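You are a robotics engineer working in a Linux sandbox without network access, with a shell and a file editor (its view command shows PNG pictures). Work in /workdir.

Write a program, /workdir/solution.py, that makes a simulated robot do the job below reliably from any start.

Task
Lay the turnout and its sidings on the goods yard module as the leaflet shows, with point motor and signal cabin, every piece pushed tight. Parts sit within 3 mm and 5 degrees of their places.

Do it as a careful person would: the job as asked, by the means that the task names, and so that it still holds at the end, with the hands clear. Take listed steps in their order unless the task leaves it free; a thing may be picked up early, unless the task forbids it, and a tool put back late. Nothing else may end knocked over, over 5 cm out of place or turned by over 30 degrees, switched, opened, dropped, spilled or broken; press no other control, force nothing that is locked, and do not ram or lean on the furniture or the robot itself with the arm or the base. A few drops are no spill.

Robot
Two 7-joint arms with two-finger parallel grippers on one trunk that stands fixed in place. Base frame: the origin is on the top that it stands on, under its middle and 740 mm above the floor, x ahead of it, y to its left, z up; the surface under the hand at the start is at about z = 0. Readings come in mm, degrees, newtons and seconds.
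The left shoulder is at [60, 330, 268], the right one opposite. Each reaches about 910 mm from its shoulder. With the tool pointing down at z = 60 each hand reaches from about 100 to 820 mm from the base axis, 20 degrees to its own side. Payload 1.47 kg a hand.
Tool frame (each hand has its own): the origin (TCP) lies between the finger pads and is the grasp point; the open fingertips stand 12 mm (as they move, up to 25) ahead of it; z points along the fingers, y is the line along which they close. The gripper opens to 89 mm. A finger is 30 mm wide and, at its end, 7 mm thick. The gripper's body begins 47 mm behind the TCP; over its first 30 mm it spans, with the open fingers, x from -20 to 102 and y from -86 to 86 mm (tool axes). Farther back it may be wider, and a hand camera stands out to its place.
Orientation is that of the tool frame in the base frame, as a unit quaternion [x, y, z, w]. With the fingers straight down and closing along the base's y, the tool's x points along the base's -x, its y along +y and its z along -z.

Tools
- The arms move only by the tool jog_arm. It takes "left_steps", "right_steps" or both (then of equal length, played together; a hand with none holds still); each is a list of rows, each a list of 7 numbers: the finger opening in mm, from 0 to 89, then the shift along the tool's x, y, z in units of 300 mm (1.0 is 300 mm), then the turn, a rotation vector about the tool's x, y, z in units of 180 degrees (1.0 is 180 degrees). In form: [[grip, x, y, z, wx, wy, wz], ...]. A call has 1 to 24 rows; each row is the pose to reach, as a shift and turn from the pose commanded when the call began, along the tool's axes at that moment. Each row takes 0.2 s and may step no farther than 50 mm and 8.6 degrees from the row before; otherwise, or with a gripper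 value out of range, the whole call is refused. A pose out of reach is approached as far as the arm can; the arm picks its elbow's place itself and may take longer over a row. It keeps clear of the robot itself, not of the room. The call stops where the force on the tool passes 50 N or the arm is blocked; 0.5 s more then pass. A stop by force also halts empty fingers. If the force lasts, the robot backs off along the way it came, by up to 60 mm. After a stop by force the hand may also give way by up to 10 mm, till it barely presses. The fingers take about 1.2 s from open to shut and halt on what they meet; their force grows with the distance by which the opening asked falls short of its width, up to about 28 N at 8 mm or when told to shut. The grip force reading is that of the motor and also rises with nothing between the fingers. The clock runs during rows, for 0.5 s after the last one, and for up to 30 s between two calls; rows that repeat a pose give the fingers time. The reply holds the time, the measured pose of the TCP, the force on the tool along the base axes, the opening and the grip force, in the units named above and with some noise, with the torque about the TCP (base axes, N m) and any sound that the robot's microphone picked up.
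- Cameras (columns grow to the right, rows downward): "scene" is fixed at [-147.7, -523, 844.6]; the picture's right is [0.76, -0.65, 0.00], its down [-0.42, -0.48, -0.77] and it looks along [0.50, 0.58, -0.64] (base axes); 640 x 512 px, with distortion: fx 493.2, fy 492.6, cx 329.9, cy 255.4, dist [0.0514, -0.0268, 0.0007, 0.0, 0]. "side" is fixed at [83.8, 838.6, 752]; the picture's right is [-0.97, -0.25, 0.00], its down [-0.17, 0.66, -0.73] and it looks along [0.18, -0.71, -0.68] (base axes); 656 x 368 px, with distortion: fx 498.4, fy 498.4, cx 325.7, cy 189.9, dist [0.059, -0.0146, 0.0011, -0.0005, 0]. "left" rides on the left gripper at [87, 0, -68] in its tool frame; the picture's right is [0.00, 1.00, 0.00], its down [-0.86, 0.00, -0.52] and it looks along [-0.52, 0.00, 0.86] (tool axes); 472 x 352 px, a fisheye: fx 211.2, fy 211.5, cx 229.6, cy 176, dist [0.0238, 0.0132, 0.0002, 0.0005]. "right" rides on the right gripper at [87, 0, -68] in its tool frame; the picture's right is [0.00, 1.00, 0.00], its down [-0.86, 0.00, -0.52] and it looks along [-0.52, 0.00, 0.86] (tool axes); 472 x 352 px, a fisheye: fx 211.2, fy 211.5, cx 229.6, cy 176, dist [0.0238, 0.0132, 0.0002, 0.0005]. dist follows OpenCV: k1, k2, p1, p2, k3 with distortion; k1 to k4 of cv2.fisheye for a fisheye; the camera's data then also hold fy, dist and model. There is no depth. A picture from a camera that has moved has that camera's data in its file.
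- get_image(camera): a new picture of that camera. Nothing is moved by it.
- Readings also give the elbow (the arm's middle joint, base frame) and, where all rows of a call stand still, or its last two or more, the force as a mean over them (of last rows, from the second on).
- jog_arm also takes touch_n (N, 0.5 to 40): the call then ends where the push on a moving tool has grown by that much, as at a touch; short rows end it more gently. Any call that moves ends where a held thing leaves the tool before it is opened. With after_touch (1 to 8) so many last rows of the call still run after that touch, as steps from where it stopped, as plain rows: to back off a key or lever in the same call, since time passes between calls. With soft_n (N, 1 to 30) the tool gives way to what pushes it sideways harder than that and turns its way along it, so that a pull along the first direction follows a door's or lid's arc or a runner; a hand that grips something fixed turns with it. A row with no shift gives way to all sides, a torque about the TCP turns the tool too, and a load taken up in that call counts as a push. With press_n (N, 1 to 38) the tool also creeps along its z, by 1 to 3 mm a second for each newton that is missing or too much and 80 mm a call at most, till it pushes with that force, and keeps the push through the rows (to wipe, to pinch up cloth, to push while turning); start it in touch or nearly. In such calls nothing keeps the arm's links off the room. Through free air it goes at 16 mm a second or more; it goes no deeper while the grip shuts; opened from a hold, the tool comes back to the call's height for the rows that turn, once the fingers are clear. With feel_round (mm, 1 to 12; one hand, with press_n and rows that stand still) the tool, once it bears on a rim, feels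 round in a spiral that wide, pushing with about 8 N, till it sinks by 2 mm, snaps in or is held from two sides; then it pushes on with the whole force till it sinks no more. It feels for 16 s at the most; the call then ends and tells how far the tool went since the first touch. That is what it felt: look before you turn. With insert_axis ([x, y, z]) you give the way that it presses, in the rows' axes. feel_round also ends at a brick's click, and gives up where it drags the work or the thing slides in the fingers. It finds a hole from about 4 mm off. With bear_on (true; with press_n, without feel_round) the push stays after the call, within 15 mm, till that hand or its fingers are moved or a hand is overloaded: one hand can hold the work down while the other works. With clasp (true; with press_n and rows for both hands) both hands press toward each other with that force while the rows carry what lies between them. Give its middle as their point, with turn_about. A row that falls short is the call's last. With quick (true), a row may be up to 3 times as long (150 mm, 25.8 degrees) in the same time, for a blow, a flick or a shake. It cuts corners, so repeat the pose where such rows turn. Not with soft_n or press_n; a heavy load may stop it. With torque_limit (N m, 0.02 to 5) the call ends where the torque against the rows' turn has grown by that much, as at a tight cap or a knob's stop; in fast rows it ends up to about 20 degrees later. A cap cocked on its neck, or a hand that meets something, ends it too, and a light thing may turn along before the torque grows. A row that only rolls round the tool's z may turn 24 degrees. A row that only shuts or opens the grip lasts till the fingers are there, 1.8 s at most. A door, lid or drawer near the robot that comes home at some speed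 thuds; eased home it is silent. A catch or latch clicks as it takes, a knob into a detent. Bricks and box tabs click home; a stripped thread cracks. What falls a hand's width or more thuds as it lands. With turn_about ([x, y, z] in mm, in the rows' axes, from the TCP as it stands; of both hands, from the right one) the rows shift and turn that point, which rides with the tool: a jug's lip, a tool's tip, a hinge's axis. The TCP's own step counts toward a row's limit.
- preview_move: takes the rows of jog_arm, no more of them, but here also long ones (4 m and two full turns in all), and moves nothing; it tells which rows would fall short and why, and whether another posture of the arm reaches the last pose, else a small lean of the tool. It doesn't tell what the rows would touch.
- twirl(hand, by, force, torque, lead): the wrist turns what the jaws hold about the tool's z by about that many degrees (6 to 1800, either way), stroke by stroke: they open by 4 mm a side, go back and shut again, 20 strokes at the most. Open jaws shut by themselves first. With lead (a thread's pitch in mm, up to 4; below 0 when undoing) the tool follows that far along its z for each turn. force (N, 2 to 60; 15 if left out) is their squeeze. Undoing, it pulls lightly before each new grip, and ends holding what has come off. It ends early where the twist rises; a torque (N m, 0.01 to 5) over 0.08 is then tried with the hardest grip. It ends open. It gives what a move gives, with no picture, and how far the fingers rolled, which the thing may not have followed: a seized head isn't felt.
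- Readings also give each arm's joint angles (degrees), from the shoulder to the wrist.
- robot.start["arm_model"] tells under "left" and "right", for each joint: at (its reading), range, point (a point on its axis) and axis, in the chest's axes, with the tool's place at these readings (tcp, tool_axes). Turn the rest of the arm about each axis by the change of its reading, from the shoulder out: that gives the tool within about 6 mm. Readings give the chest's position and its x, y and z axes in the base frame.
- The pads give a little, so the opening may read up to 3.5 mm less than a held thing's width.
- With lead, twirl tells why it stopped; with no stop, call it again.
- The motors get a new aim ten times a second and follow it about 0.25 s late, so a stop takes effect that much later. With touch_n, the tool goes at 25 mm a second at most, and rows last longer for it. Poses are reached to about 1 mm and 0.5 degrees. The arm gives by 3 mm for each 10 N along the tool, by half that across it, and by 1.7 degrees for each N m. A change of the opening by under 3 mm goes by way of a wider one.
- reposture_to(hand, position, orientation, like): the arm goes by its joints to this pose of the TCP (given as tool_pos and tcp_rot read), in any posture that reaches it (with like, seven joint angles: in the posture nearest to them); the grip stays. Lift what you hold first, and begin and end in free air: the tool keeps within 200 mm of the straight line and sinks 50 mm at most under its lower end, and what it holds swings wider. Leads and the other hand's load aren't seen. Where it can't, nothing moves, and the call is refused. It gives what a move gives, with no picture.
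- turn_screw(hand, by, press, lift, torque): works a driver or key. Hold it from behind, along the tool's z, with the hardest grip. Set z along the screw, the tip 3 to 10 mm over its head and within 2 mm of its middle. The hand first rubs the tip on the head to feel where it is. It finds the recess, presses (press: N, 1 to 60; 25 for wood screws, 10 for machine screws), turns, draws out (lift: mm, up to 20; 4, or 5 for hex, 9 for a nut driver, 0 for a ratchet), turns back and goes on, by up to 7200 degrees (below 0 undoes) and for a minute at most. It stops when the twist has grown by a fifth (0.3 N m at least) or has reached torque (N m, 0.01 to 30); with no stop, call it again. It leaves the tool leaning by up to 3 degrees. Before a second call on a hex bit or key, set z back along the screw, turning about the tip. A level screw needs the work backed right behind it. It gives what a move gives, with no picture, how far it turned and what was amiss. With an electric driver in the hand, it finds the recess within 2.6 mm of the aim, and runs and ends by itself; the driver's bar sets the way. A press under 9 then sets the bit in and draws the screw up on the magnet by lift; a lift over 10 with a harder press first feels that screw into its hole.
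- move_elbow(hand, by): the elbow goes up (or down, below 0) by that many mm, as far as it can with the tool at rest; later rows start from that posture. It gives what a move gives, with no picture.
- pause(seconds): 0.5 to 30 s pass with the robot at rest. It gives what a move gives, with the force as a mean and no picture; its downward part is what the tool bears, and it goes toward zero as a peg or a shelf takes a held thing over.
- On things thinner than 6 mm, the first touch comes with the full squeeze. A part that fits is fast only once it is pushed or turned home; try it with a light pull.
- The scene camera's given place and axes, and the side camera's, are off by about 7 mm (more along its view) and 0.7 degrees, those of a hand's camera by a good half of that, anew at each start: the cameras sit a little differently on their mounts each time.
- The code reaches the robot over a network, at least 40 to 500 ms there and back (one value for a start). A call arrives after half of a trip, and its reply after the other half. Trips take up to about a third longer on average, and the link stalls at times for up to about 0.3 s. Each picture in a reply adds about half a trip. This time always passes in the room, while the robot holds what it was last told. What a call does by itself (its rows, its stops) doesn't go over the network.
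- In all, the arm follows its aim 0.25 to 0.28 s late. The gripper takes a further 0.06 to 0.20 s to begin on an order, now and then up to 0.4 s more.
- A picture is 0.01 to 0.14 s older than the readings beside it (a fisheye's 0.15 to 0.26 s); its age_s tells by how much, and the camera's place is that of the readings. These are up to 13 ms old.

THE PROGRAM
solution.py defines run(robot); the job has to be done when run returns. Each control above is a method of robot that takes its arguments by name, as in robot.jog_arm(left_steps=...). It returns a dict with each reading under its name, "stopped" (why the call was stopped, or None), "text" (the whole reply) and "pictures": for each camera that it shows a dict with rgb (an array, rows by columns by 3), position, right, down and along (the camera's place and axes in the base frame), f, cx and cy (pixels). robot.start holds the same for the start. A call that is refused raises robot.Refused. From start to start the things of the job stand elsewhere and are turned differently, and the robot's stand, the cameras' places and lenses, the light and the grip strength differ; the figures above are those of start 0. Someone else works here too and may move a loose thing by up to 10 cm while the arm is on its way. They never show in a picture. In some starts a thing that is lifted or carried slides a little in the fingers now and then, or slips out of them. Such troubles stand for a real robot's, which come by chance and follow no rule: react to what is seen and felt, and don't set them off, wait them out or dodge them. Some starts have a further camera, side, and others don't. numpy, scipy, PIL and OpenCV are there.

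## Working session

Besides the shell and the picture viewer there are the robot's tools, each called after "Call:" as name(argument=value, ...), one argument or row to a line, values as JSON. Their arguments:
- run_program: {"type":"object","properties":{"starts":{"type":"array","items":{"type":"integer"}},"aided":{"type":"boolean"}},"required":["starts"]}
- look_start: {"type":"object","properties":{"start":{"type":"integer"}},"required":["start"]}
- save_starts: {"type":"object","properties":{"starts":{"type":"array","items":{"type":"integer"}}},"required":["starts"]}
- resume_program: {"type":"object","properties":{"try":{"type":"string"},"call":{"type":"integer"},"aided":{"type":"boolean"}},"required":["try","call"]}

Start 0 reads:
clock: 0.0
left_tool_pos: [441.5, 468.9, 337.4]
left_tcp_rot: [0.0, 1.0, 0.0, -0.001]
left_wrist_force: [-0.1, 0.5, -0.7]
left_torque: [-0.01, 0.01, 0.0]
left_opening: 88.6
left_grasp_force: 0.0
left_joint angles: [-69.4, -19.7, 41.2, 113.3, 12.9, 82.1, 148.3]
left_elbow: [69.3, 260.8, 556.7]
right_tool_pos: [549.7, -329.9, 337.3]
right_tcp_rot: [0.0, 1.0, 0.0, 0.0]
right_wrist_force: [-1.4, -0.8, -0.2]
right_torque: [0.02, -0.03, -0.01]
right_opening: 88.9
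right_grasp_force: 0.0
right_joint angles: [110.4, -47.2, -74.8, 93.0, -45.8, 99.0, -146.9]
right_elbow: [177.9, -504.1, 477.4]
chest position: [-0.2, -0.1, 268.1]
chest axes: [[1.0, 0.0, 0.0], [0.0, 1.0, 0.0], [0.0, 0.0, 1.0]]
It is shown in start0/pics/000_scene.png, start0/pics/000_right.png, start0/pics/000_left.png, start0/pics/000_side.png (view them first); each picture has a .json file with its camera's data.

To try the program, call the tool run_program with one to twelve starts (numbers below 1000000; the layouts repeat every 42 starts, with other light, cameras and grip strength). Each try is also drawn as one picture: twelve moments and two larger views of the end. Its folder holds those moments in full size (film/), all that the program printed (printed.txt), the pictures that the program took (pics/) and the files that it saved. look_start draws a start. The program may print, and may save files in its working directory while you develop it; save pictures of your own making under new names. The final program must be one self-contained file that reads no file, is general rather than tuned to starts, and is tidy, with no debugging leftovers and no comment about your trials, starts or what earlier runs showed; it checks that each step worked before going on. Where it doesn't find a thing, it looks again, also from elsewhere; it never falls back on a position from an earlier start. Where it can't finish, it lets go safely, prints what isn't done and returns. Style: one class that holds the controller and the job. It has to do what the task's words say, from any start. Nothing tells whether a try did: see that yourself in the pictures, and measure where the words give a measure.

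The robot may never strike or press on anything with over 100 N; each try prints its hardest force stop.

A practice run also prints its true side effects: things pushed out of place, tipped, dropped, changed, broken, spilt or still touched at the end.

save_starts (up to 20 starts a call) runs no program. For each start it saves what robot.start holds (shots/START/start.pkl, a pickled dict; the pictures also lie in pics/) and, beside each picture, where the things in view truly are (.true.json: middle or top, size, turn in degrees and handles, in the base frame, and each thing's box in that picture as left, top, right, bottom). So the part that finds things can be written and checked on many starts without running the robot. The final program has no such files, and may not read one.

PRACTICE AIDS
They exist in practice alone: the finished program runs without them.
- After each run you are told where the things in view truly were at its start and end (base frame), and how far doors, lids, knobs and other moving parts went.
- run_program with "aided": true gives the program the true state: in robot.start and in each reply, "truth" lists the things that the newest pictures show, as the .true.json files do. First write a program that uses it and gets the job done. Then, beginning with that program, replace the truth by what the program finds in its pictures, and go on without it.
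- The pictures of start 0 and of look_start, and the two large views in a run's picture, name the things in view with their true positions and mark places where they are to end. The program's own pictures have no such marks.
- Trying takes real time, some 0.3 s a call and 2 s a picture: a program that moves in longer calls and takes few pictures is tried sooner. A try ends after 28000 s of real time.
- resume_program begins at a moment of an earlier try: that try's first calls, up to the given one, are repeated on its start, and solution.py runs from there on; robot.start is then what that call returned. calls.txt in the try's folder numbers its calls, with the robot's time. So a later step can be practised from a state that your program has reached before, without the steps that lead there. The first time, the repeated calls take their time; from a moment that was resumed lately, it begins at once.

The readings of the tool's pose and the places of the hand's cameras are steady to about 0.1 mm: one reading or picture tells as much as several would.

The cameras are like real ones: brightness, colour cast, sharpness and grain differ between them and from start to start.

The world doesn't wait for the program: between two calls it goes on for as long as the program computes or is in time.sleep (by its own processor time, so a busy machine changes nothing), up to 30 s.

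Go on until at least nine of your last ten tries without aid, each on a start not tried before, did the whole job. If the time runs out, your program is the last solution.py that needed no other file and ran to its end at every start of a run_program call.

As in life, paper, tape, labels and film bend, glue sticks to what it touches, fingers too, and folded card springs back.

```bash
cd /workdir; ls -laR . | head -50; cat start0/pics/*.json; nproc; python3 -c "import cv2, scipy, numpy, sys; print(cv2.__version__, scipy.__version__, numpy.__version__, sys.version)"
```

```text
.:
total 16
drwxr-xr-x  4 agent agent 4096 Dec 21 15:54 .
drwxr-xr-x 22 root  root  4096 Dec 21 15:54 ..
drwxr-xr-x  2 agent agent 4096 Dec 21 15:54 pics
drwxr-xr-x  3 agent agent 4096 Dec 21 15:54 start0

./pics:
total 8
drwxr-xr-x 2 agent agent 4096 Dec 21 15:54 .
drwxr-xr-x 4 agent agent 4096 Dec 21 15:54 ..

./start0:
total 12
drwxr-xr-x 3 agent agent 4096 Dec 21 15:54 .
drwxr-xr-x 4 agent agent 4096 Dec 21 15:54 ..
drwxr-xr-x 2 agent agent 4096 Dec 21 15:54 pics

./start0/pics:
total 1268
drwxr-xr-x 2 agent agent   4096 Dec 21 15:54 .
drwxr-xr-x 3 agent agent   4096 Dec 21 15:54 ..
-rw-r--r-- 1 agent agent    268 Jan  1  1970 000_left.json
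-rw-r--r-- 1 agent agent 226140 Jan  1  1970 000_left.png
-rw-r--r-- 1 agent agent    268 Jan  1  1970 000_right.json
-rw-r--r-- 1 agent agent 230081 Jan  1  1970 000_right.png
-rw-r--r-- 1 agent agent    272 Jan  1  1970 000_scene.json
-rw-r--r-- 1 agent agent 464805 Jan  1  1970 000_scene.png
-rw-r--r-- 1 agent agent    273 Jan  1  1970 000_side.json
-rw-r--r-- 1 agent agent 343077 Jan  1  1970 000_side.png
{"position": [354.5, 468.3, 406.2], "right": [-0.0009, 1.0, -0.0003], "down": [0.8563, 0.0009, 0.5164], "along": [0.5164, 0.0003, -0.8563], "f": 211.2, "cx": 229.6, "cy": 176.0, "fy": 211.5, "dist": [0.0238, 0.0132, 0.0002, 0.0005], "model": "fisheye", "age_s": 0.253}{"position": [463.3, -329.0, 405.2], "right": [-0.0003, 1.0, 0.0003], "down": [0.8553, 0.0001, 0.5181], "along": [0.5181, 0.0004, -0.8553], "f": 211.2, "cx": 229.6, "cy": 176.0, "fy": 211.5, "dist": [0.0238, 0.0132, 0.0002, 0.0005], "model": "fisheye", "age_s": 0.229}{"position": [-147.7, -523.0, 844.6], "right": [0.7573, -0.6531, 0.0], "down": [-0.4176, -0.4843, -0.7688], "along": [0.5021, 0.5822, -0.6395], "f": 493.2, "cx": 329.9, "cy": 255.4, "fy": 492.6, "dist": [0.0514, -0.0268, 0.0007, 0.0, 0], "model": "radial", "age_s": 0.056}{"position": [83.8, 838.6, 752.0], "right": [-0.9678, -0.2517, 0.0], "down": [-0.1707, 0.6565, -0.7347], "along": [0.1849, -0.7111, -0.6783], "f": 498.4, "cx": 325.7, "cy": 189.9, "fy": 498.4, "dist": [0.059, -0.0146, 0.0011, -0.0005, 0], "model": "radial", "age_s": 0.047}2
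4.12.0 1.16.1 2.3.5 3.13.15 (main, Aug  5 2026, 12:25:43) [GCC 15.3.0]
```

View /workdir/start0/pics/000_scene.png

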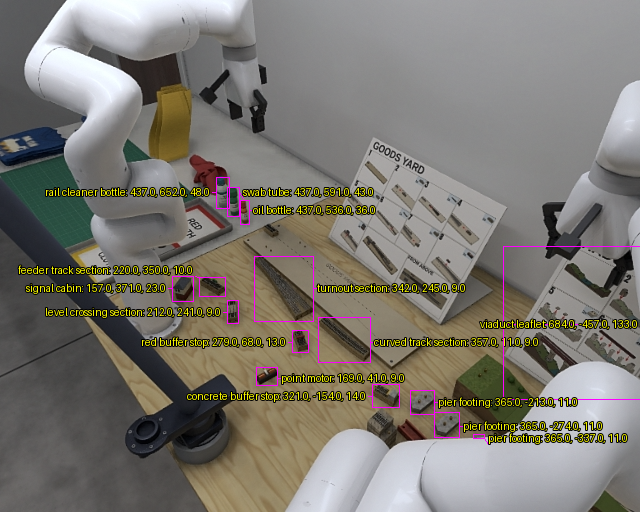

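View /workdir/start0/pics/000_right.png

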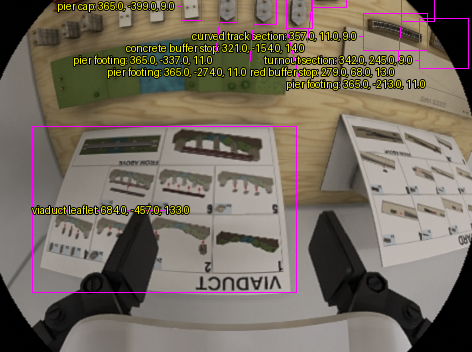

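View /workdir/start0/pics/000_left.png

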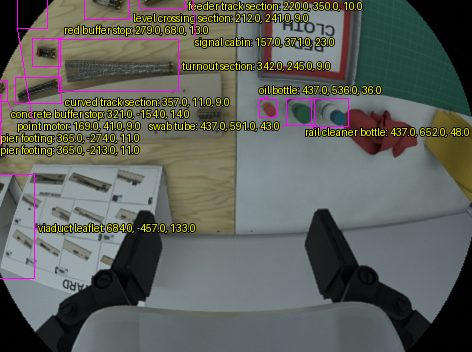

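View /workdir/start0/pics/000_side.png

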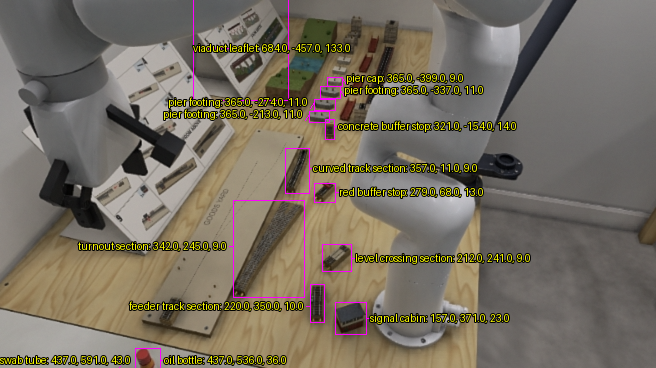

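Call:
save_starts(
  starts=[0,1,2,3,4,5,6,7,8,9,10,11,12,13,14,15,16,17,18,19],
)

```text
shots/0: start.pkl, pics/000_scene.true.json, pics/000_right.true.json, pics/000_left.true.json, pics/000_side.true.json
shots/1: start.pkl, pics/000_scene.true.json, pics/000_right.true.json, pics/000_left.true.json, pics/000_side.true.json
shots/2: start.pkl, pics/000_scene.true.json, pics/000_right.true.json, pics/000_left.true.json, pics/000_side.true.json
shots/3: start.pkl, pics/000_scene.true.json, pics/000_right.true.json, pics/000_left.true.json, pics/000_side.true.json
shots/4: start.pkl, pics/000_scene.true.json, pics/000_right.true.json, pics/000_left.true.json, pics/000_side.true.json
shots/5: start.pkl, pics/000_scene.true.json, pics/000_right.true.json, pics/000_left.true.json, pics/000_side.true.json
shots/6: start.pkl, pics/000_scene.true.json, pics/000_right.true.json, pics/000_left.true.json, pics/000_side.true.json
shots/7: start.pkl, pics/000_scene.true.json, pics/000_right.true.json, pics/000_left.true.json, pics/000_side.true.json
shots/8: start.pkl, pics/000_scene.true.json, pics/000_right.true.json, pics/000_left.true.json, pics/000_side.true.json
shots/9: start.pkl, pics/000_scene.true.json, pics/000_right.true.json, pics/000_left.true.json, pics/000_side.true.json
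shots/10: start.pkl, pics/000_scene.true.json, pics/000_right.true.json, pics/000_left.true.json, pics/000_side.true.json
shots/11: start.pkl, pics/000_scene.true.json, pics/000_right.true.json, pics/000_left.true.json, pics/000_side.true.json
shots/12: start.pkl, pics/000_scene.true.json, pics/000_right.true.json, pics/000_left.true.json, pics/000_side.true.json
shots/13: start.pkl, pics/000_scene.true.json, pics/000_right.true.json, pics/000_left.true.json, pics/000_side.true.json
shots/14: start.pkl, pics/000_scene.true.json, pics/000_right.true.json, pics/000_left.true.json, pics/000_side.true.json
shots/15: start.pkl, pics/000_scene.true.json, pics/000_right.true.json, pics/000_left.true.json, pics/000_side.true.json
shots/16: start.pkl, pics/000_scene.true.json, pics/000_right.true.json, pics/000_left.true.json, pics/000_side.true.json
shots/17: start.pkl, pics/000_scene.true.json, pics/000_right.true.json, pics/000_left.true.json, pics/000_side.true.json
shots/18: start.pkl, pics/000_scene.true.json, pics/000_right.true.json, pics/000_left.true.json, pics/000_side.true.json
shots/19: start.pkl, pics/000_scene.true.json, pics/000_right.true.json, pics/000_left.true.json, pics/000_side.true.json
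```

```bash
cd /workdir; ls -R shots/0; for c in scene right left side; do echo $c; cat shots/0/pics/000_$c.true.json; echo; done; python3 -c "
import pickle
s=pickle.load(open('shots/0/start.pkl','rb'))
for k,v in s.items():
    if k=='pictures':
        for c,p in v.items(): print(c,{a:(b if a!='rgb' else b.shape) for a,b in p.items()})
    else: print(k,repr(v))
"
```

```text
shots/0:
pics
start.pkl

shots/0/pics:
000_left.json
000_left.png
000_left.true.json
000_right.json
000_right.png
000_right.true.json
000_scene.json
000_scene.png
000_scene.true.json
000_side.json
000_side.png
000_side.true.json
scene
{"time_s": 0.0, "things": [{"name": "feeder track section", "centre": [220.0, 350.0, 10.0], "size": [22.0, 20.0, 71.0], "yaw": 13.0, "tilt": 90, "foot_top_z": [0.0, 20.0], "box": [199, 277, 225, 296]}, {"name": "turnout section", "centre": [342.0, 245.0, 9.0], "size": [49.0, 18.0, 245.0], "yaw": -4.0, "tilt": 90, "foot_top_z": [0.0, 18.0], "box": [254, 256, 313, 321]}, {"name": "level crossing section", "centre": [212.0, 241.0, 9.0], "size": [22.0, 18.0, 63.0], "yaw": -29.0, "tilt": 90, "foot_top_z": [0.0, 18.0], "box": [227, 300, 238, 323]}, {"name": "red buffer stop", "centre": [279.0, 68.0, 13.0], "size": [22.0, 26.0, 53.0], "yaw": -21.0, "tilt": 90, "foot_top_z": [0.0, 27.0], "box": [292, 330, 308, 352]}, {"name": "curved track section", "centre": [357.0, 11.0, 9.0], "size": [39.0, 18.0, 147.0], "yaw": 10.0, "tilt": 90, "foot_top_z": [0.0, 18.0], "box": [318, 317, 370, 362]}, {"name": "concrete buffer stop", "centre": [321.0, -154.0, 14.0], "size": [22.0, 28.0, 53.0], "yaw": 13.0, "tilt": 90, "foot_top_z": [0.0, 28.0], "box": [372, 384, 399, 407]}, {"name": "point motor", "centre": [169.0, 41.0, 9.0], "size": [42.0, 27.0, 18.0], "yaw": 175.0, "tilt": 0, "foot_top_z":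 [0.0, 18.0], "box": [256, 367, 277, 385]}, {"name": "signal cabin", "centre": [157.0, 371.0, 23.0], "size": [44.0, 28.0, 45.0], "yaw": -145.0, "tilt": 0, "foot_top_z": [0.0, 45.0], "box": [172, 276, 193, 301]}, {"name": "oil bottle", "centre": [437.0, 536.0, 36.0], "size": [20.0, 20.0, 72.0], "yaw": -90.0, "tilt": 0, "foot_top_z": [0.0, 72.0], "box": [240, 200, 249, 224]}, {"name": "viaduct leaflet", "centre": [684.0, -457.0, 133.0], "size": [420.0, 193.0, 265.0], "yaw": -90.0, "tilt": 0, "foot_top_z": [0.0, 265.0], "box": [503, 246, 663, 399]}, {"name": "swab tube", "centre": [437.0, 591.0, 43.0], "size": [30.0, 30.0, 85.0], "yaw": -90.0, "tilt": 0, "foot_top_z": [0.0, 85.0], "box": [227, 187, 239, 216]}, {"name": "rail cleaner bottle", "centre": [437.0, 652.0, 48.0], "size": [34.0, 34.0, 95.0], "yaw": -90.0, "tilt": 0, "foot_top_z": [0.0, 95.0], "box": [216, 177, 229, 208]}, {"name": "pier footing", "centre": [365.0, -337.0, 11.0], "size": [26.0, 56.0, 22.0], "yaw": -93.0, "tilt": 0, "foot_top_z": [0.0, 22.0], "box": [473, 434, 484, 438]}, {"name": "pier footing", "centre": [365.0, -274.0, 11.0], "size": [26.0, 56.0, 22.0], "yaw": -91.0, "tilt": 0, "foot_top_z": [0.0, 22.0], "box": [434, 412, 459, 437]}, {"name": "pier cap", "centre": [365.0, -399.0, 9.0], "size": [24.0, 38.0, 17.0], "yaw": -87.0, "tilt": 0, "foot_top_z": [0.0, 17.0]}, {"name": "pier footing", "centre": [365.0, -213.0, 11.0], "size": [26.0, 56.0, 22.0], "yaw": -91.0, "tilt": 0, "foot_top_z": [0.0, 22.0], "box": [410, 390, 434, 414]}]}
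right
{"time_s": 0.0, "things": [{"name": "feeder track section", "centre": [220.0, 350.0, 10.0], "size": [22.0, 20.0, 71.0], "yaw": 13.0, "tilt": 90, "foot_top_z": [0.0, 20.0]}, {"name": "turnout section", "centre": [342.0, 245.0, 9.0], "size": [49.0, 18.0, 245.0], "yaw": -4.0, "tilt": 90, "foot_top_z": [0.0, 18.0], "box": [419, 18, 468, 68]}, {"name": "level crossing section", "centre": [212.0, 241.0, 9.0], "size": [22.0, 18.0, 63.0], "yaw": -29.0, "tilt": 90, "foot_top_z": [0.0, 18.0]}, {"name": "red buffer stop", "centre": [279.0, 68.0, 13.0], "size": [22.0, 26.0, 53.0], "yaw": -21.0, "tilt": 90, "foot_top_z": [0.0, 27.0], "box": [401, -13, 434, 21]}, {"name": "curved track section", "centre": [357.0, 11.0, 9.0], "size": [39.0, 18.0, 147.0], "yaw": 10.0, "tilt": 90, "foot_top_z": [0.0, 18.0], "box": [363, 13, 427, 50]}, {"name": "concrete buffer stop", "centre": [321.0, -154.0, 14.0], "size": [22.0, 28.0, 53.0], "yaw": 13.0, "tilt": 90, "foot_top_z": [0.0, 28.0], "box": [311, -18, 346, 7]}, {"name": "point motor", "centre": [169.0, 41.0, 9.0], "size": [42.0, 27.0, 18.0], "yaw": 175.0, "tilt": 0, "foot_top_z": [0.0, 18.0]}, {"name": "signal cabin", "centre": [157.0, 371.0, 23.0], "size": [44.0, 28.0, 45.0], "yaw": -145.0, "tilt": 0, "foot_top_z": [0.0, 45.0]}, {"name": "oil bottle", "centre": [437.0, 536.0, 36.0], "size": [20.0, 20.0, 72.0], "yaw": -90.0, "tilt": 0, "foot_top_z": [0.0, 72.0]}, {"name": "viaduct leaflet", "centre": [684.0, -457.0, 133.0], "size": [420.0, 193.0, 265.0], "yaw": -90.0, "tilt": 0, "foot_top_z": [0.0, 265.0], "box": [32, 126, 296, 292]}, {"name": "swab tube", "centre": [437.0, 591.0, 43.0], "size": [30.0, 30.0, 85.0], "yaw": -90.0, "tilt": 0, "foot_top_z": [0.0, 85.0]}, {"name": "rail cleaner bottle", "centre": [437.0, 652.0, 48.0], "size":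 [34.0, 34.0, 95.0], "yaw": -90.0, "tilt": 0, "foot_top_z": [0.0, 95.0]}, {"name": "pier footing", "centre": [365.0, -337.0, 11.0], "size": [26.0, 56.0, 22.0], "yaw": -93.0, "tilt": 0, "foot_top_z": [0.0, 22.0], "box": [219, -9, 237, 22]}, {"name": "pier footing", "centre": [365.0, -274.0, 11.0], "size": [26.0, 56.0, 22.0], "yaw": -91.0, "tilt": 0, "foot_top_z": [0.0, 22.0], "box": [253, -9, 276, 24]}, {"name": "pier cap", "centre": [365.0, -399.0, 9.0], "size": [24.0, 38.0, 17.0], "yaw": -87.0, "tilt": 0, "foot_top_z": [0.0, 17.0], "box": [181, -4, 201, 20]}, {"name": "pier footing", "centre": [365.0, -213.0, 11.0], "size": [26.0, 56.0, 22.0], "yaw": -91.0, "tilt": 0, "foot_top_z": [0.0, 22.0], "box": [286, -6, 312, 28]}]}
left
{"time_s": 0.0, "things": [{"name": "feeder track section", "centre": [220.0, 350.0, 10.0], "size": [22.0, 20.0, 71.0], "yaw": 13.0, "tilt": 90, "foot_top_z": [0.0, 20.0], "box": [139, -19, 184, 8]}, {"name": "turnout section", "centre": [342.0, 245.0, 9.0], "size": [49.0, 18.0, 245.0], "yaw": -4.0, "tilt": 90, "foot_top_z": [0.0, 18.0], "box": [58, 39, 178, 91]}, {"name": "level crossing section", "centre": [212.0, 241.0, 9.0], "size": [22.0, 18.0, 63.0], "yaw": -29.0, "tilt": 90, "foot_top_z": [0.0, 18.0], "box": [84, -17, 129, 19]}, {"name": "red buffer stop", "centre": [279.0, 68.0, 13.0], "size": [22.0, 26.0, 53.0], "yaw": -21.0, "tilt": 90, "foot_top_z": [0.0, 27.0], "box": [32, 38, 60, 66]}, {"name": "curved track section", "centre": [357.0, 11.0, 9.0], "size": [39.0, 18.0, 147.0], "yaw": 10.0, "tilt": 90, "foot_top_z": [0.0, 18.0], "box": [15, 77, 61, 103]}, {"name": "concrete buffer stop", "centre": [321.0, -154.0, 14.0], "size": [22.0, 28.0, 53.0], "yaw": 13.0, "tilt": 90, "foot_top_z": [0.0, 28.0], "box": [-14, 80, 7, 101]}, {"name": "point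 motor", "centre": [169.0, 41.0, 9.0], "size": [42.0, 27.0, 18.0], "yaw": 175.0, "tilt": 0, "foot_top_z": [0.0, 18.0], "box": [17, -9, 47, 28]}, {"name": "signal cabin", "centre": [157.0, 371.0, 23.0], "size": [44.0, 28.0, 45.0], "yaw": -145.0, "tilt": 0, "foot_top_z": [0.0, 45.0], "box": [147, -62, 191, -23]}, {"name": "oil bottle", "centre": [437.0, 536.0, 36.0], "size": [20.0, 20.0, 72.0], "yaw": -90.0, "tilt": 0, "foot_top_z": [0.0, 72.0], "box": [259, 99, 276, 117]}, {"name": "viaduct leaflet", "centre": [684.0, -457.0, 133.0], "size": [420.0, 193.0, 265.0], "yaw": -90.0, "tilt": 0, "foot_top_z": [0.0, 265.0], "box": [-23, 174, 34, 278]}, {"name": "swab tube", "centre": [437.0, 591.0, 43.0], "size": [30.0, 30.0, 85.0], "yaw": -90.0, "tilt": 0, "foot_top_z": [0.0, 85.0], "box": [286, 98, 314, 125]}, {"name": "rail cleaner bottle", "centre": [437.0, 652.0, 48.0], "size": [34.0, 34.0, 95.0], "yaw": -90.0, "tilt": 0, "foot_top_z": [0.0, 95.0], "box": [311, 98, 348, 126]}, {"name": "pier footing", "centre": [365.0, -337.0, 11.0], "size": [26.0, 56.0, 22.0], "yaw": -93.0, "tilt": 0, "foot_top_z": [0.0, 22.0]}, {"name": "pier footing", "centre": [365.0, -274.0, 11.0], "size": [26.0, 56.0, 22.0], "yaw": -91.0, "tilt": 0, "foot_top_z": [0.0, 22.0], "box": [-19, 100, -9, 122]}, {"name": "pier cap", "centre": [365.0, -399.0, 9.0], "size": [24.0, 38.0, 17.0], "yaw": -87.0, "tilt": 0, "foot_top_z": [0.0, 17.0]}, {"name": "pier footing", "centre": [365.0, -213.0, 11.0], "size": [26.0, 56.0, 22.0], "yaw": -91.0, "tilt": 0, "foot_top_z": [0.0, 22.0], "box": [-16, 94, 1, 121]}]}
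side
{"time_s": 0.0, "things": [{"name": "feeder track section", "centre": [220.0, 350.0, 10.0], "size": [22.0, 20.0, 71.0], "yaw": 13.0, "tilt": 90, "foot_top_z": [0.0, 20.0], "box": [310, 284, 324, 322]}, {"name": "turnout section", "centre": [342.0, 245.0, 9.0], "size": [49.0, 18.0, 245.0], "yaw": -4.0, "tilt": 90, "foot_top_z": [0.0, 18.0], "box": [233, 200, 304, 297]}, {"name": "level crossing section", "centre": [212.0, 241.0, 9.0], "size": [22.0, 18.0, 63.0], "yaw": -29.0, "tilt": 90, "foot_top_z": [0.0, 18.0], "box": [322, 244, 351, 271]}, {"name": "red buffer stop", "centre": [279.0, 68.0, 13.0], "size": [22.0, 26.0, 53.0], "yaw": -21.0, "tilt": 90, "foot_top_z": [0.0, 27.0], "box": [314, 183, 335, 202]}, {"name": "curved track section", "centre": [357.0, 11.0, 9.0], "size": [39.0, 18.0, 147.0], "yaw": 10.0, "tilt": 90, "foot_top_z": [0.0, 18.0], "box": [285, 148, 309, 193]}, {"name": "concrete buffer stop", "centre": [321.0, -154.0, 14.0], "size": [22.0, 28.0, 53.0], "yaw": 13.0, "tilt": 90, "foot_top_z": [0.0, 28.0], "box": [325, 119, 334, 139]}, {"name": "point motor", "centre": [169.0, 41.0, 9.0], "size": [42.0, 27.0, 18.0], "yaw": 175.0, "tilt": 0, "foot_top_z": [0.0, 18.0]}, {"name": "signal cabin", "centre": [157.0, 371.0, 23.0], "size": [44.0, 28.0, 45.0], "yaw": -145.0, "tilt": 0, "foot_top_z": [0.0, 45.0], "box": [335, 302, 366, 334]}, {"name": "oil bottle", "centre": [437.0, 536.0, 36.0], "size": [20.0, 20.0, 72.0], "yaw": -90.0, "tilt": 0, "foot_top_z": [0.0, 72.0], "box": [135, 348, 160, 382]}, {"name": "viaduct leaflet", "centre": [684.0, -457.0, 133.0], "size": [420.0, 193.0, 265.0], "yaw": -90.0, "tilt": 0, "foot_top_z": [0.0, 265.0], "box": [193, -1, 288, 100]}, {"name": "swab tube", "centre": [437.0, 591.0, 43.0], "size": [30.0, 30.0, 85.0], "yaw":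 -90.0, "tilt": 0, "foot_top_z": [0.0, 85.0], "box": [110, 375, 131, 382]}, {"name": "rail cleaner bottle", "centre": [437.0, 652.0, 48.0], "size": [34.0, 34.0, 95.0], "yaw": -90.0, "tilt": 0, "foot_top_z": [0.0, 95.0]}, {"name": "pier footing", "centre": [365.0, -337.0, 11.0], "size": [26.0, 56.0, 22.0], "yaw": -93.0, "tilt": 0, "foot_top_z": [0.0, 22.0], "box": [320, 86, 340, 98]}, {"name": "pier footing", "centre": [365.0, -274.0, 11.0], "size": [26.0, 56.0, 22.0], "yaw": -91.0, "tilt": 0, "foot_top_z": [0.0, 22.0], "box": [314, 99, 335, 110]}, {"name": "pier cap", "centre": [365.0, -399.0, 9.0], "size": [24.0, 38.0, 17.0], "yaw": -87.0, "tilt": 0, "foot_top_z": [0.0, 17.0], "box": [327, 77, 342, 86]}, {"name": "pier footing", "centre": [365.0, -213.0, 11.0], "size": [26.0, 56.0, 22.0], "yaw": -91.0, "tilt": 0, "foot_top_z": [0.0, 22.0], "box": [309, 111, 329, 122]}]}
stopped None
text 'clock: 0.0\nleft_tool_pos: [441.5, 468.9, 337.4]\nleft_tcp_rot: [0.0, 1.0, 0.0, -0.001]\nleft_wrist_force: [-0.1, 0.5, -0.7]\nleft_torque: [-0.01, 0.01, 0.0]\nleft_opening: 88.6\nleft_grasp_force: 0.0\nleft_joint angles: [-69.4, -19.7, 41.2, 113.3, 12.9, 82.1, 148.3]\nleft_elbow: [69.3, 260.8, 556.7]\nright_tool_pos: [549.7, -329.9, 337.3]\nright_tcp_rot: [0.0, 1.0, 0.0, 0.0]\nright_wrist_force: [-1.4, -0.8, -0.2]\nright_torque: [0.02, -0.03, -0.01]\nright_opening: 88.9\nright_grasp_force: 0.0\nright_joint angles: [110.4, -47.2, -74.8, 93.0, -45.8, 99.0, -146.9]\nright_elbow: [177.9, -504.1, 477.4]\nchest position: [-0.2, -0.1, 268.1]\nchest axes: [[1.0, 0.0, 0.0], [0.0, 1.0, 0.0], [0.0, 0.0, 1.0]]'
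clock 0.0
left_tool_pos [441.5, 468.9, 337.4]
left_tcp_rot [0.0, 1.0, 0.0, -0.001]
left_wrist_force [-0.1, 0.5, -0.7]
left_torque [-0.01, 0.01, 0.0]
left_opening 88.6
left_grasp_force 0.0
left_joint angles [-69.4, -19.7, 41.2, 113.3, 12.9, 82.1, 148.3]
left_elbow [69.3, 260.8, 556.7]
right_tool_pos [549.7, -329.9, 337.3]
right_tcp_rot [0.0, 1.0, 0.0, 0.0]
right_wrist_force [-1.4, -0.8, -0.2]
right_torque [0.02, -0.03, -0.01]
right_opening 88.9
right_grasp_force 0.0
right_joint angles [110.4, -47.2, -74.8, 93.0, -45.8, 99.0, -146.9]
right_elbow [177.9, -504.1, 477.4]
chest position [-0.2, -0.1, 268.1]
chest axes [[1.0, 0.0, 0.0], [0.0, 1.0, 0.0], [0.0, 0.0, 1.0]]
scene {'position': array([-147.7, -523. ,  844.6]), 'right': array([ 0.7573, -0.6531,  0.    ]), 'down': array([-0.4176, -0.4843, -0.7688]), 'along': array([ 0.5021,  0.5822, -0.6395]), 'f': 493.2, 'cx': 329.9, 'cy': 255.4, 'fy': 492.6, 'dist': array([ 0.0514, -0.0268,  0.0007,  0.    ,  0.    ]), 'model': 'radial', 'age_s': 0.056, 'rgb': (512, 640, 3)}
right {'position': array([ 463.3, -329. ,  405.2]), 'right': array([-3.e-04,  1.e+00,  3.e-04]), 'down': array([8.553e-01, 1.000e-04, 5.181e-01]), 'along': array([ 5.181e-01,  4.000e-04, -8.553e-01]), 'f': 211.2, 'cx': 229.6, 'cy': 176.0, 'fy': 211.5, 'dist': array([0.0238, 0.0132, 0.0002, 0.0005]), 'model': 'fisheye', 'age_s': 0.229, 'rgb': (352, 472, 3)}
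left {'position': array([354.5, 468.3, 406.2]), 'right': array([-9.e-04,  1.e+00, -3.e-04]), 'down': array([0.8563, 0.0009, 0.5164]), 'along': array([ 5.164e-01,  3.000e-04, -8.563e-01]), 'f': 211.2, 'cx': 229.6, 'cy': 176.0, 'fy': 211.5, 'dist': array([0.0238, 0.0132, 0.0002, 0.0005]), 'model': 'fisheye', 'age_s': 0.253, 'rgb': (352, 472, 3)}
side {'position': array([ 83.8, 838.6, 752. ]), 'right': array([-0.9678, -0.2517,  0.    ]), 'down': array([-0.1707,  0.6565, -0.7347]), 'along': array([ 0.1849, -0.7111, -0.6783]), 'f': 498.4, 'cx': 325.7, 'cy': 189.9, 'fy': 498.4, 'dist': array([ 0.059 , -0.0146,  0.0011, -0.0005,  0.    ]), 'model': 'radial', 'age_s': 0.047, 'rgb': (368, 656, 3)}
arm_model {'left': {'at': [-69.4, -19.7, 41.22, 113.27, 12.92, 82.14, 148.32], 'range': [[-175.0, 175.0], [-116.0, 118.0], [-175.0, 175.0], [-3.0, 181.0], [-175.0, 175.0], [-95.0, 178.0], [-175.0, 175.0]], 'point': [[60.0, 330.0, 0.0], [60.0, 330.0, 0.0], [25.3, 237.5, 275.9], [70.7, 260.2, 289.2], [377.3, 429.2, 316.4], [377.3, 429.2, 316.4], [441.8, 469.1, 219.2]], 'axis': [[0.0, 0.0, -1.0], [-0.9361, 0.3518, 0.0], [0.1186, 0.3156, -0.9415], [-0.4858, 0.8454, 0.2222], [-0.8424, -0.5206, 0.139], [-0.5256, 0.8507, 0.0007], [0.0022, 0.0006, 1.0]], 'slides': [False, False, False, False, False, False, False], 'tcp': [441.4, 469.0, 69.4], 'tool_axes': [[-1.0, -0.0005, 0.0022], [-0.0005, 1.0, -0.0006], [-0.0022, -0.0006, -1.0]]}, 'right': {'at': [110.41, -47.21, -74.76, 93.02, -45.8, 99.02, -146.9], 'range': [[-175.0, 175.0], [-116.0, 118.0], [-175.0, 175.0], [-3.0, 181.0], [-175.0, 175.0], [-95.0, 178.0], [-175.0, 175.0]], 'point': [[60.0, -330.0, 0.0], [60.0, -330.0, 0.0], [135.0, -531.5, 199.1], [179.2, -505.1, 209.2], [485.8, -371.5, 316.3], [485.8, -371.5, 316.3], [549.5, -330.0, 219.3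]], 'axis': [[0.0, 0.0, 1.0], [-0.9372, -0.3488, 0.0], [0.2559, -0.6878, 0.6793], [-0.4749, 0.5226, 0.708], [0.8273, 0.5394, 0.1568], [-0.5461, 0.8377, 0.0], [0.0, 0.0, -1.0]], 'slides': [False, False, False, False, False, False, False], 'tcp': [549.5, -330.0, 69.5], 'tool_axes': [[-1.0, 0.0, 0.0], [0.0, 1.0, 0.0], [0.0, 0.0, -1.0]]}}
```

Call:
save_starts(
  starts=[20,21,22,23,24,25,26,27,28,29],
)

```text
shots/20: start.pkl, pics/000_scene.true.json, pics/000_right.true.json, pics/000_left.true.json, pics/000_side.true.json
shots/21: start.pkl, pics/000_scene.true.json, pics/000_right.true.json, pics/000_left.true.json, pics/000_side.true.json
shots/22: start.pkl, pics/000_scene.true.json, pics/000_right.true.json, pics/000_left.true.json, pics/000_side.true.json
shots/23: start.pkl, pics/000_scene.true.json, pics/000_right.true.json, pics/000_left.true.json, pics/000_side.true.json
shots/24: start.pkl, pics/000_scene.true.json, pics/000_right.true.json, pics/000_left.true.json, pics/000_side.true.json
shots/25: start.pkl, pics/000_scene.true.json, pics/000_right.true.json, pics/000_left.true.json, pics/000_side.true.json
shots/26: start.pkl, pics/000_scene.true.json, pics/000_right.true.json, pics/000_left.true.json, pics/000_side.true.json
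shots/27: start.pkl, pics/000_scene.true.json, pics/000_right.true.json, pics/000_left.true.json, pics/000_side.true.json
shots/28: start.pkl, pics/000_scene.true.json, pics/000_right.true.json, pics/000_left.true.json, pics/000_side.true.json
shots/29: start.pkl, pics/000_scene.true.json, pics/000_right.true.json, pics/000_left.true.json, pics/000_side.true.json
```

```bash
cd /workdir; mkdir -p v; cat > mont.py <<'E'
import cv2,sys,numpy as np
def mont(files,cols,scale=1.0,out='v/m.png',labels=None):
    ims=[]
    for i,f in enumerate(files):
        im=cv2.imread(f) if isinstance(f,str) else f
        im=cv2.resize(im,None,fx=scale,fy=scale,interpolation=cv2.INTER_CUBIC if scale>1 else cv2.INTER_AREA)
        if labels: cv2.putText(im,str(labels[i]),(4,16),0,0.55,(0,255,255),2)
        ims.append(im)
    H=max(i.shape[0] for i in ims);W=max(i.shape[1] for i in ims)
    rows=(len(ims)+cols-1)//cols
    M=np.zeros((rows*H,cols*W,3),np.uint8)
    for k,im in enumerate(ims):
        r,c=divmod(k,cols);M[r*H:r*H+im.shape[0],c*W:c*W+im.shape[1]]=im
    cv2.imwrite(out,M)
E
python3 -c "
from mont import *
mont([f'shots/{i}/pics/000_scene.png' for i in range(9)],3,1.0,'v/m.png',list(range(9)))
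"
python3 - <<'E'
import json,pickle
for i in range(30):
    s=pickle.load(open(f'/workdir/shots/{i}/start.pkl','rb'))
    t=json.load(open(f'/workdir/shots/{i}/pics/000_scene.true.json'))['things']
    print(i,list(s['pictures']),s['left_tool_pos'],s['right_tool_pos'],s['chest position'],[p['rgb'].shape for p in s['pictures'].values()])
    print('    ',[(x['name'][:8],*map(int,x['centre'][:2]),int(x['yaw'])) for x in t if not any(w in x['name'] for w in ('pier','bottle','tube'))])
E
```

```text
0 ['scene', 'right', 'left', 'side'] [441.5, 468.9, 337.4] [549.7, -329.9, 337.3] [-0.2, -0.1, 268.1] [(512, 640, 3), (352, 472, 3), (352, 472, 3), (368, 656, 3)]
     [('feeder t', 220, 350, 13), ('turnout ', 342, 245, -4), ('level cr', 212, 241, -29), ('red buff', 279, 68, -21), ('curved t', 357, 11, 10), ('concrete', 321, -154, 13), ('point mo', 169, 41, 175), ('signal c', 157, 371, -145), ('viaduct ', 684, -457, -90)]
1 ['scene', 'right', 'left', 'side'] [68.1, 730.3, 348.9] [389.2, 42.3, 325.5] [0.1, -0.1, 268.1] [(512, 640, 3), (352, 472, 3), (352, 472, 3), (368, 656, 3)]
     [('feeder t', 259, 499, -16), ('turnout ', 335, 371, -3), ('level cr', 239, 275, 29), ('red buff', 238, 174, 4), ('curved t', 330, 123, 11), ('concrete', 312, -29, -29), ('point mo', 244, 407, -67), ('signal c', 176, 435, 32), ('grey cle', 187, 715, -90), ('stone ab', 250, -114, 94), ('goods ya', 659, 191, -87), ('girder s', 297, -165, -92)]
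2 ['scene', 'right', 'left', 'side'] [441.0, 478.1, 253.3] [462.2, 22.1, 305.2] [-0.0, -0.1, 267.9] [(512, 640, 3), (352, 472, 3), (352, 472, 3), (368, 656, 3)]Traceback (most recent call last):
  File "<stdin>", line 6, in <module>
KeyError: 'yaw'
```

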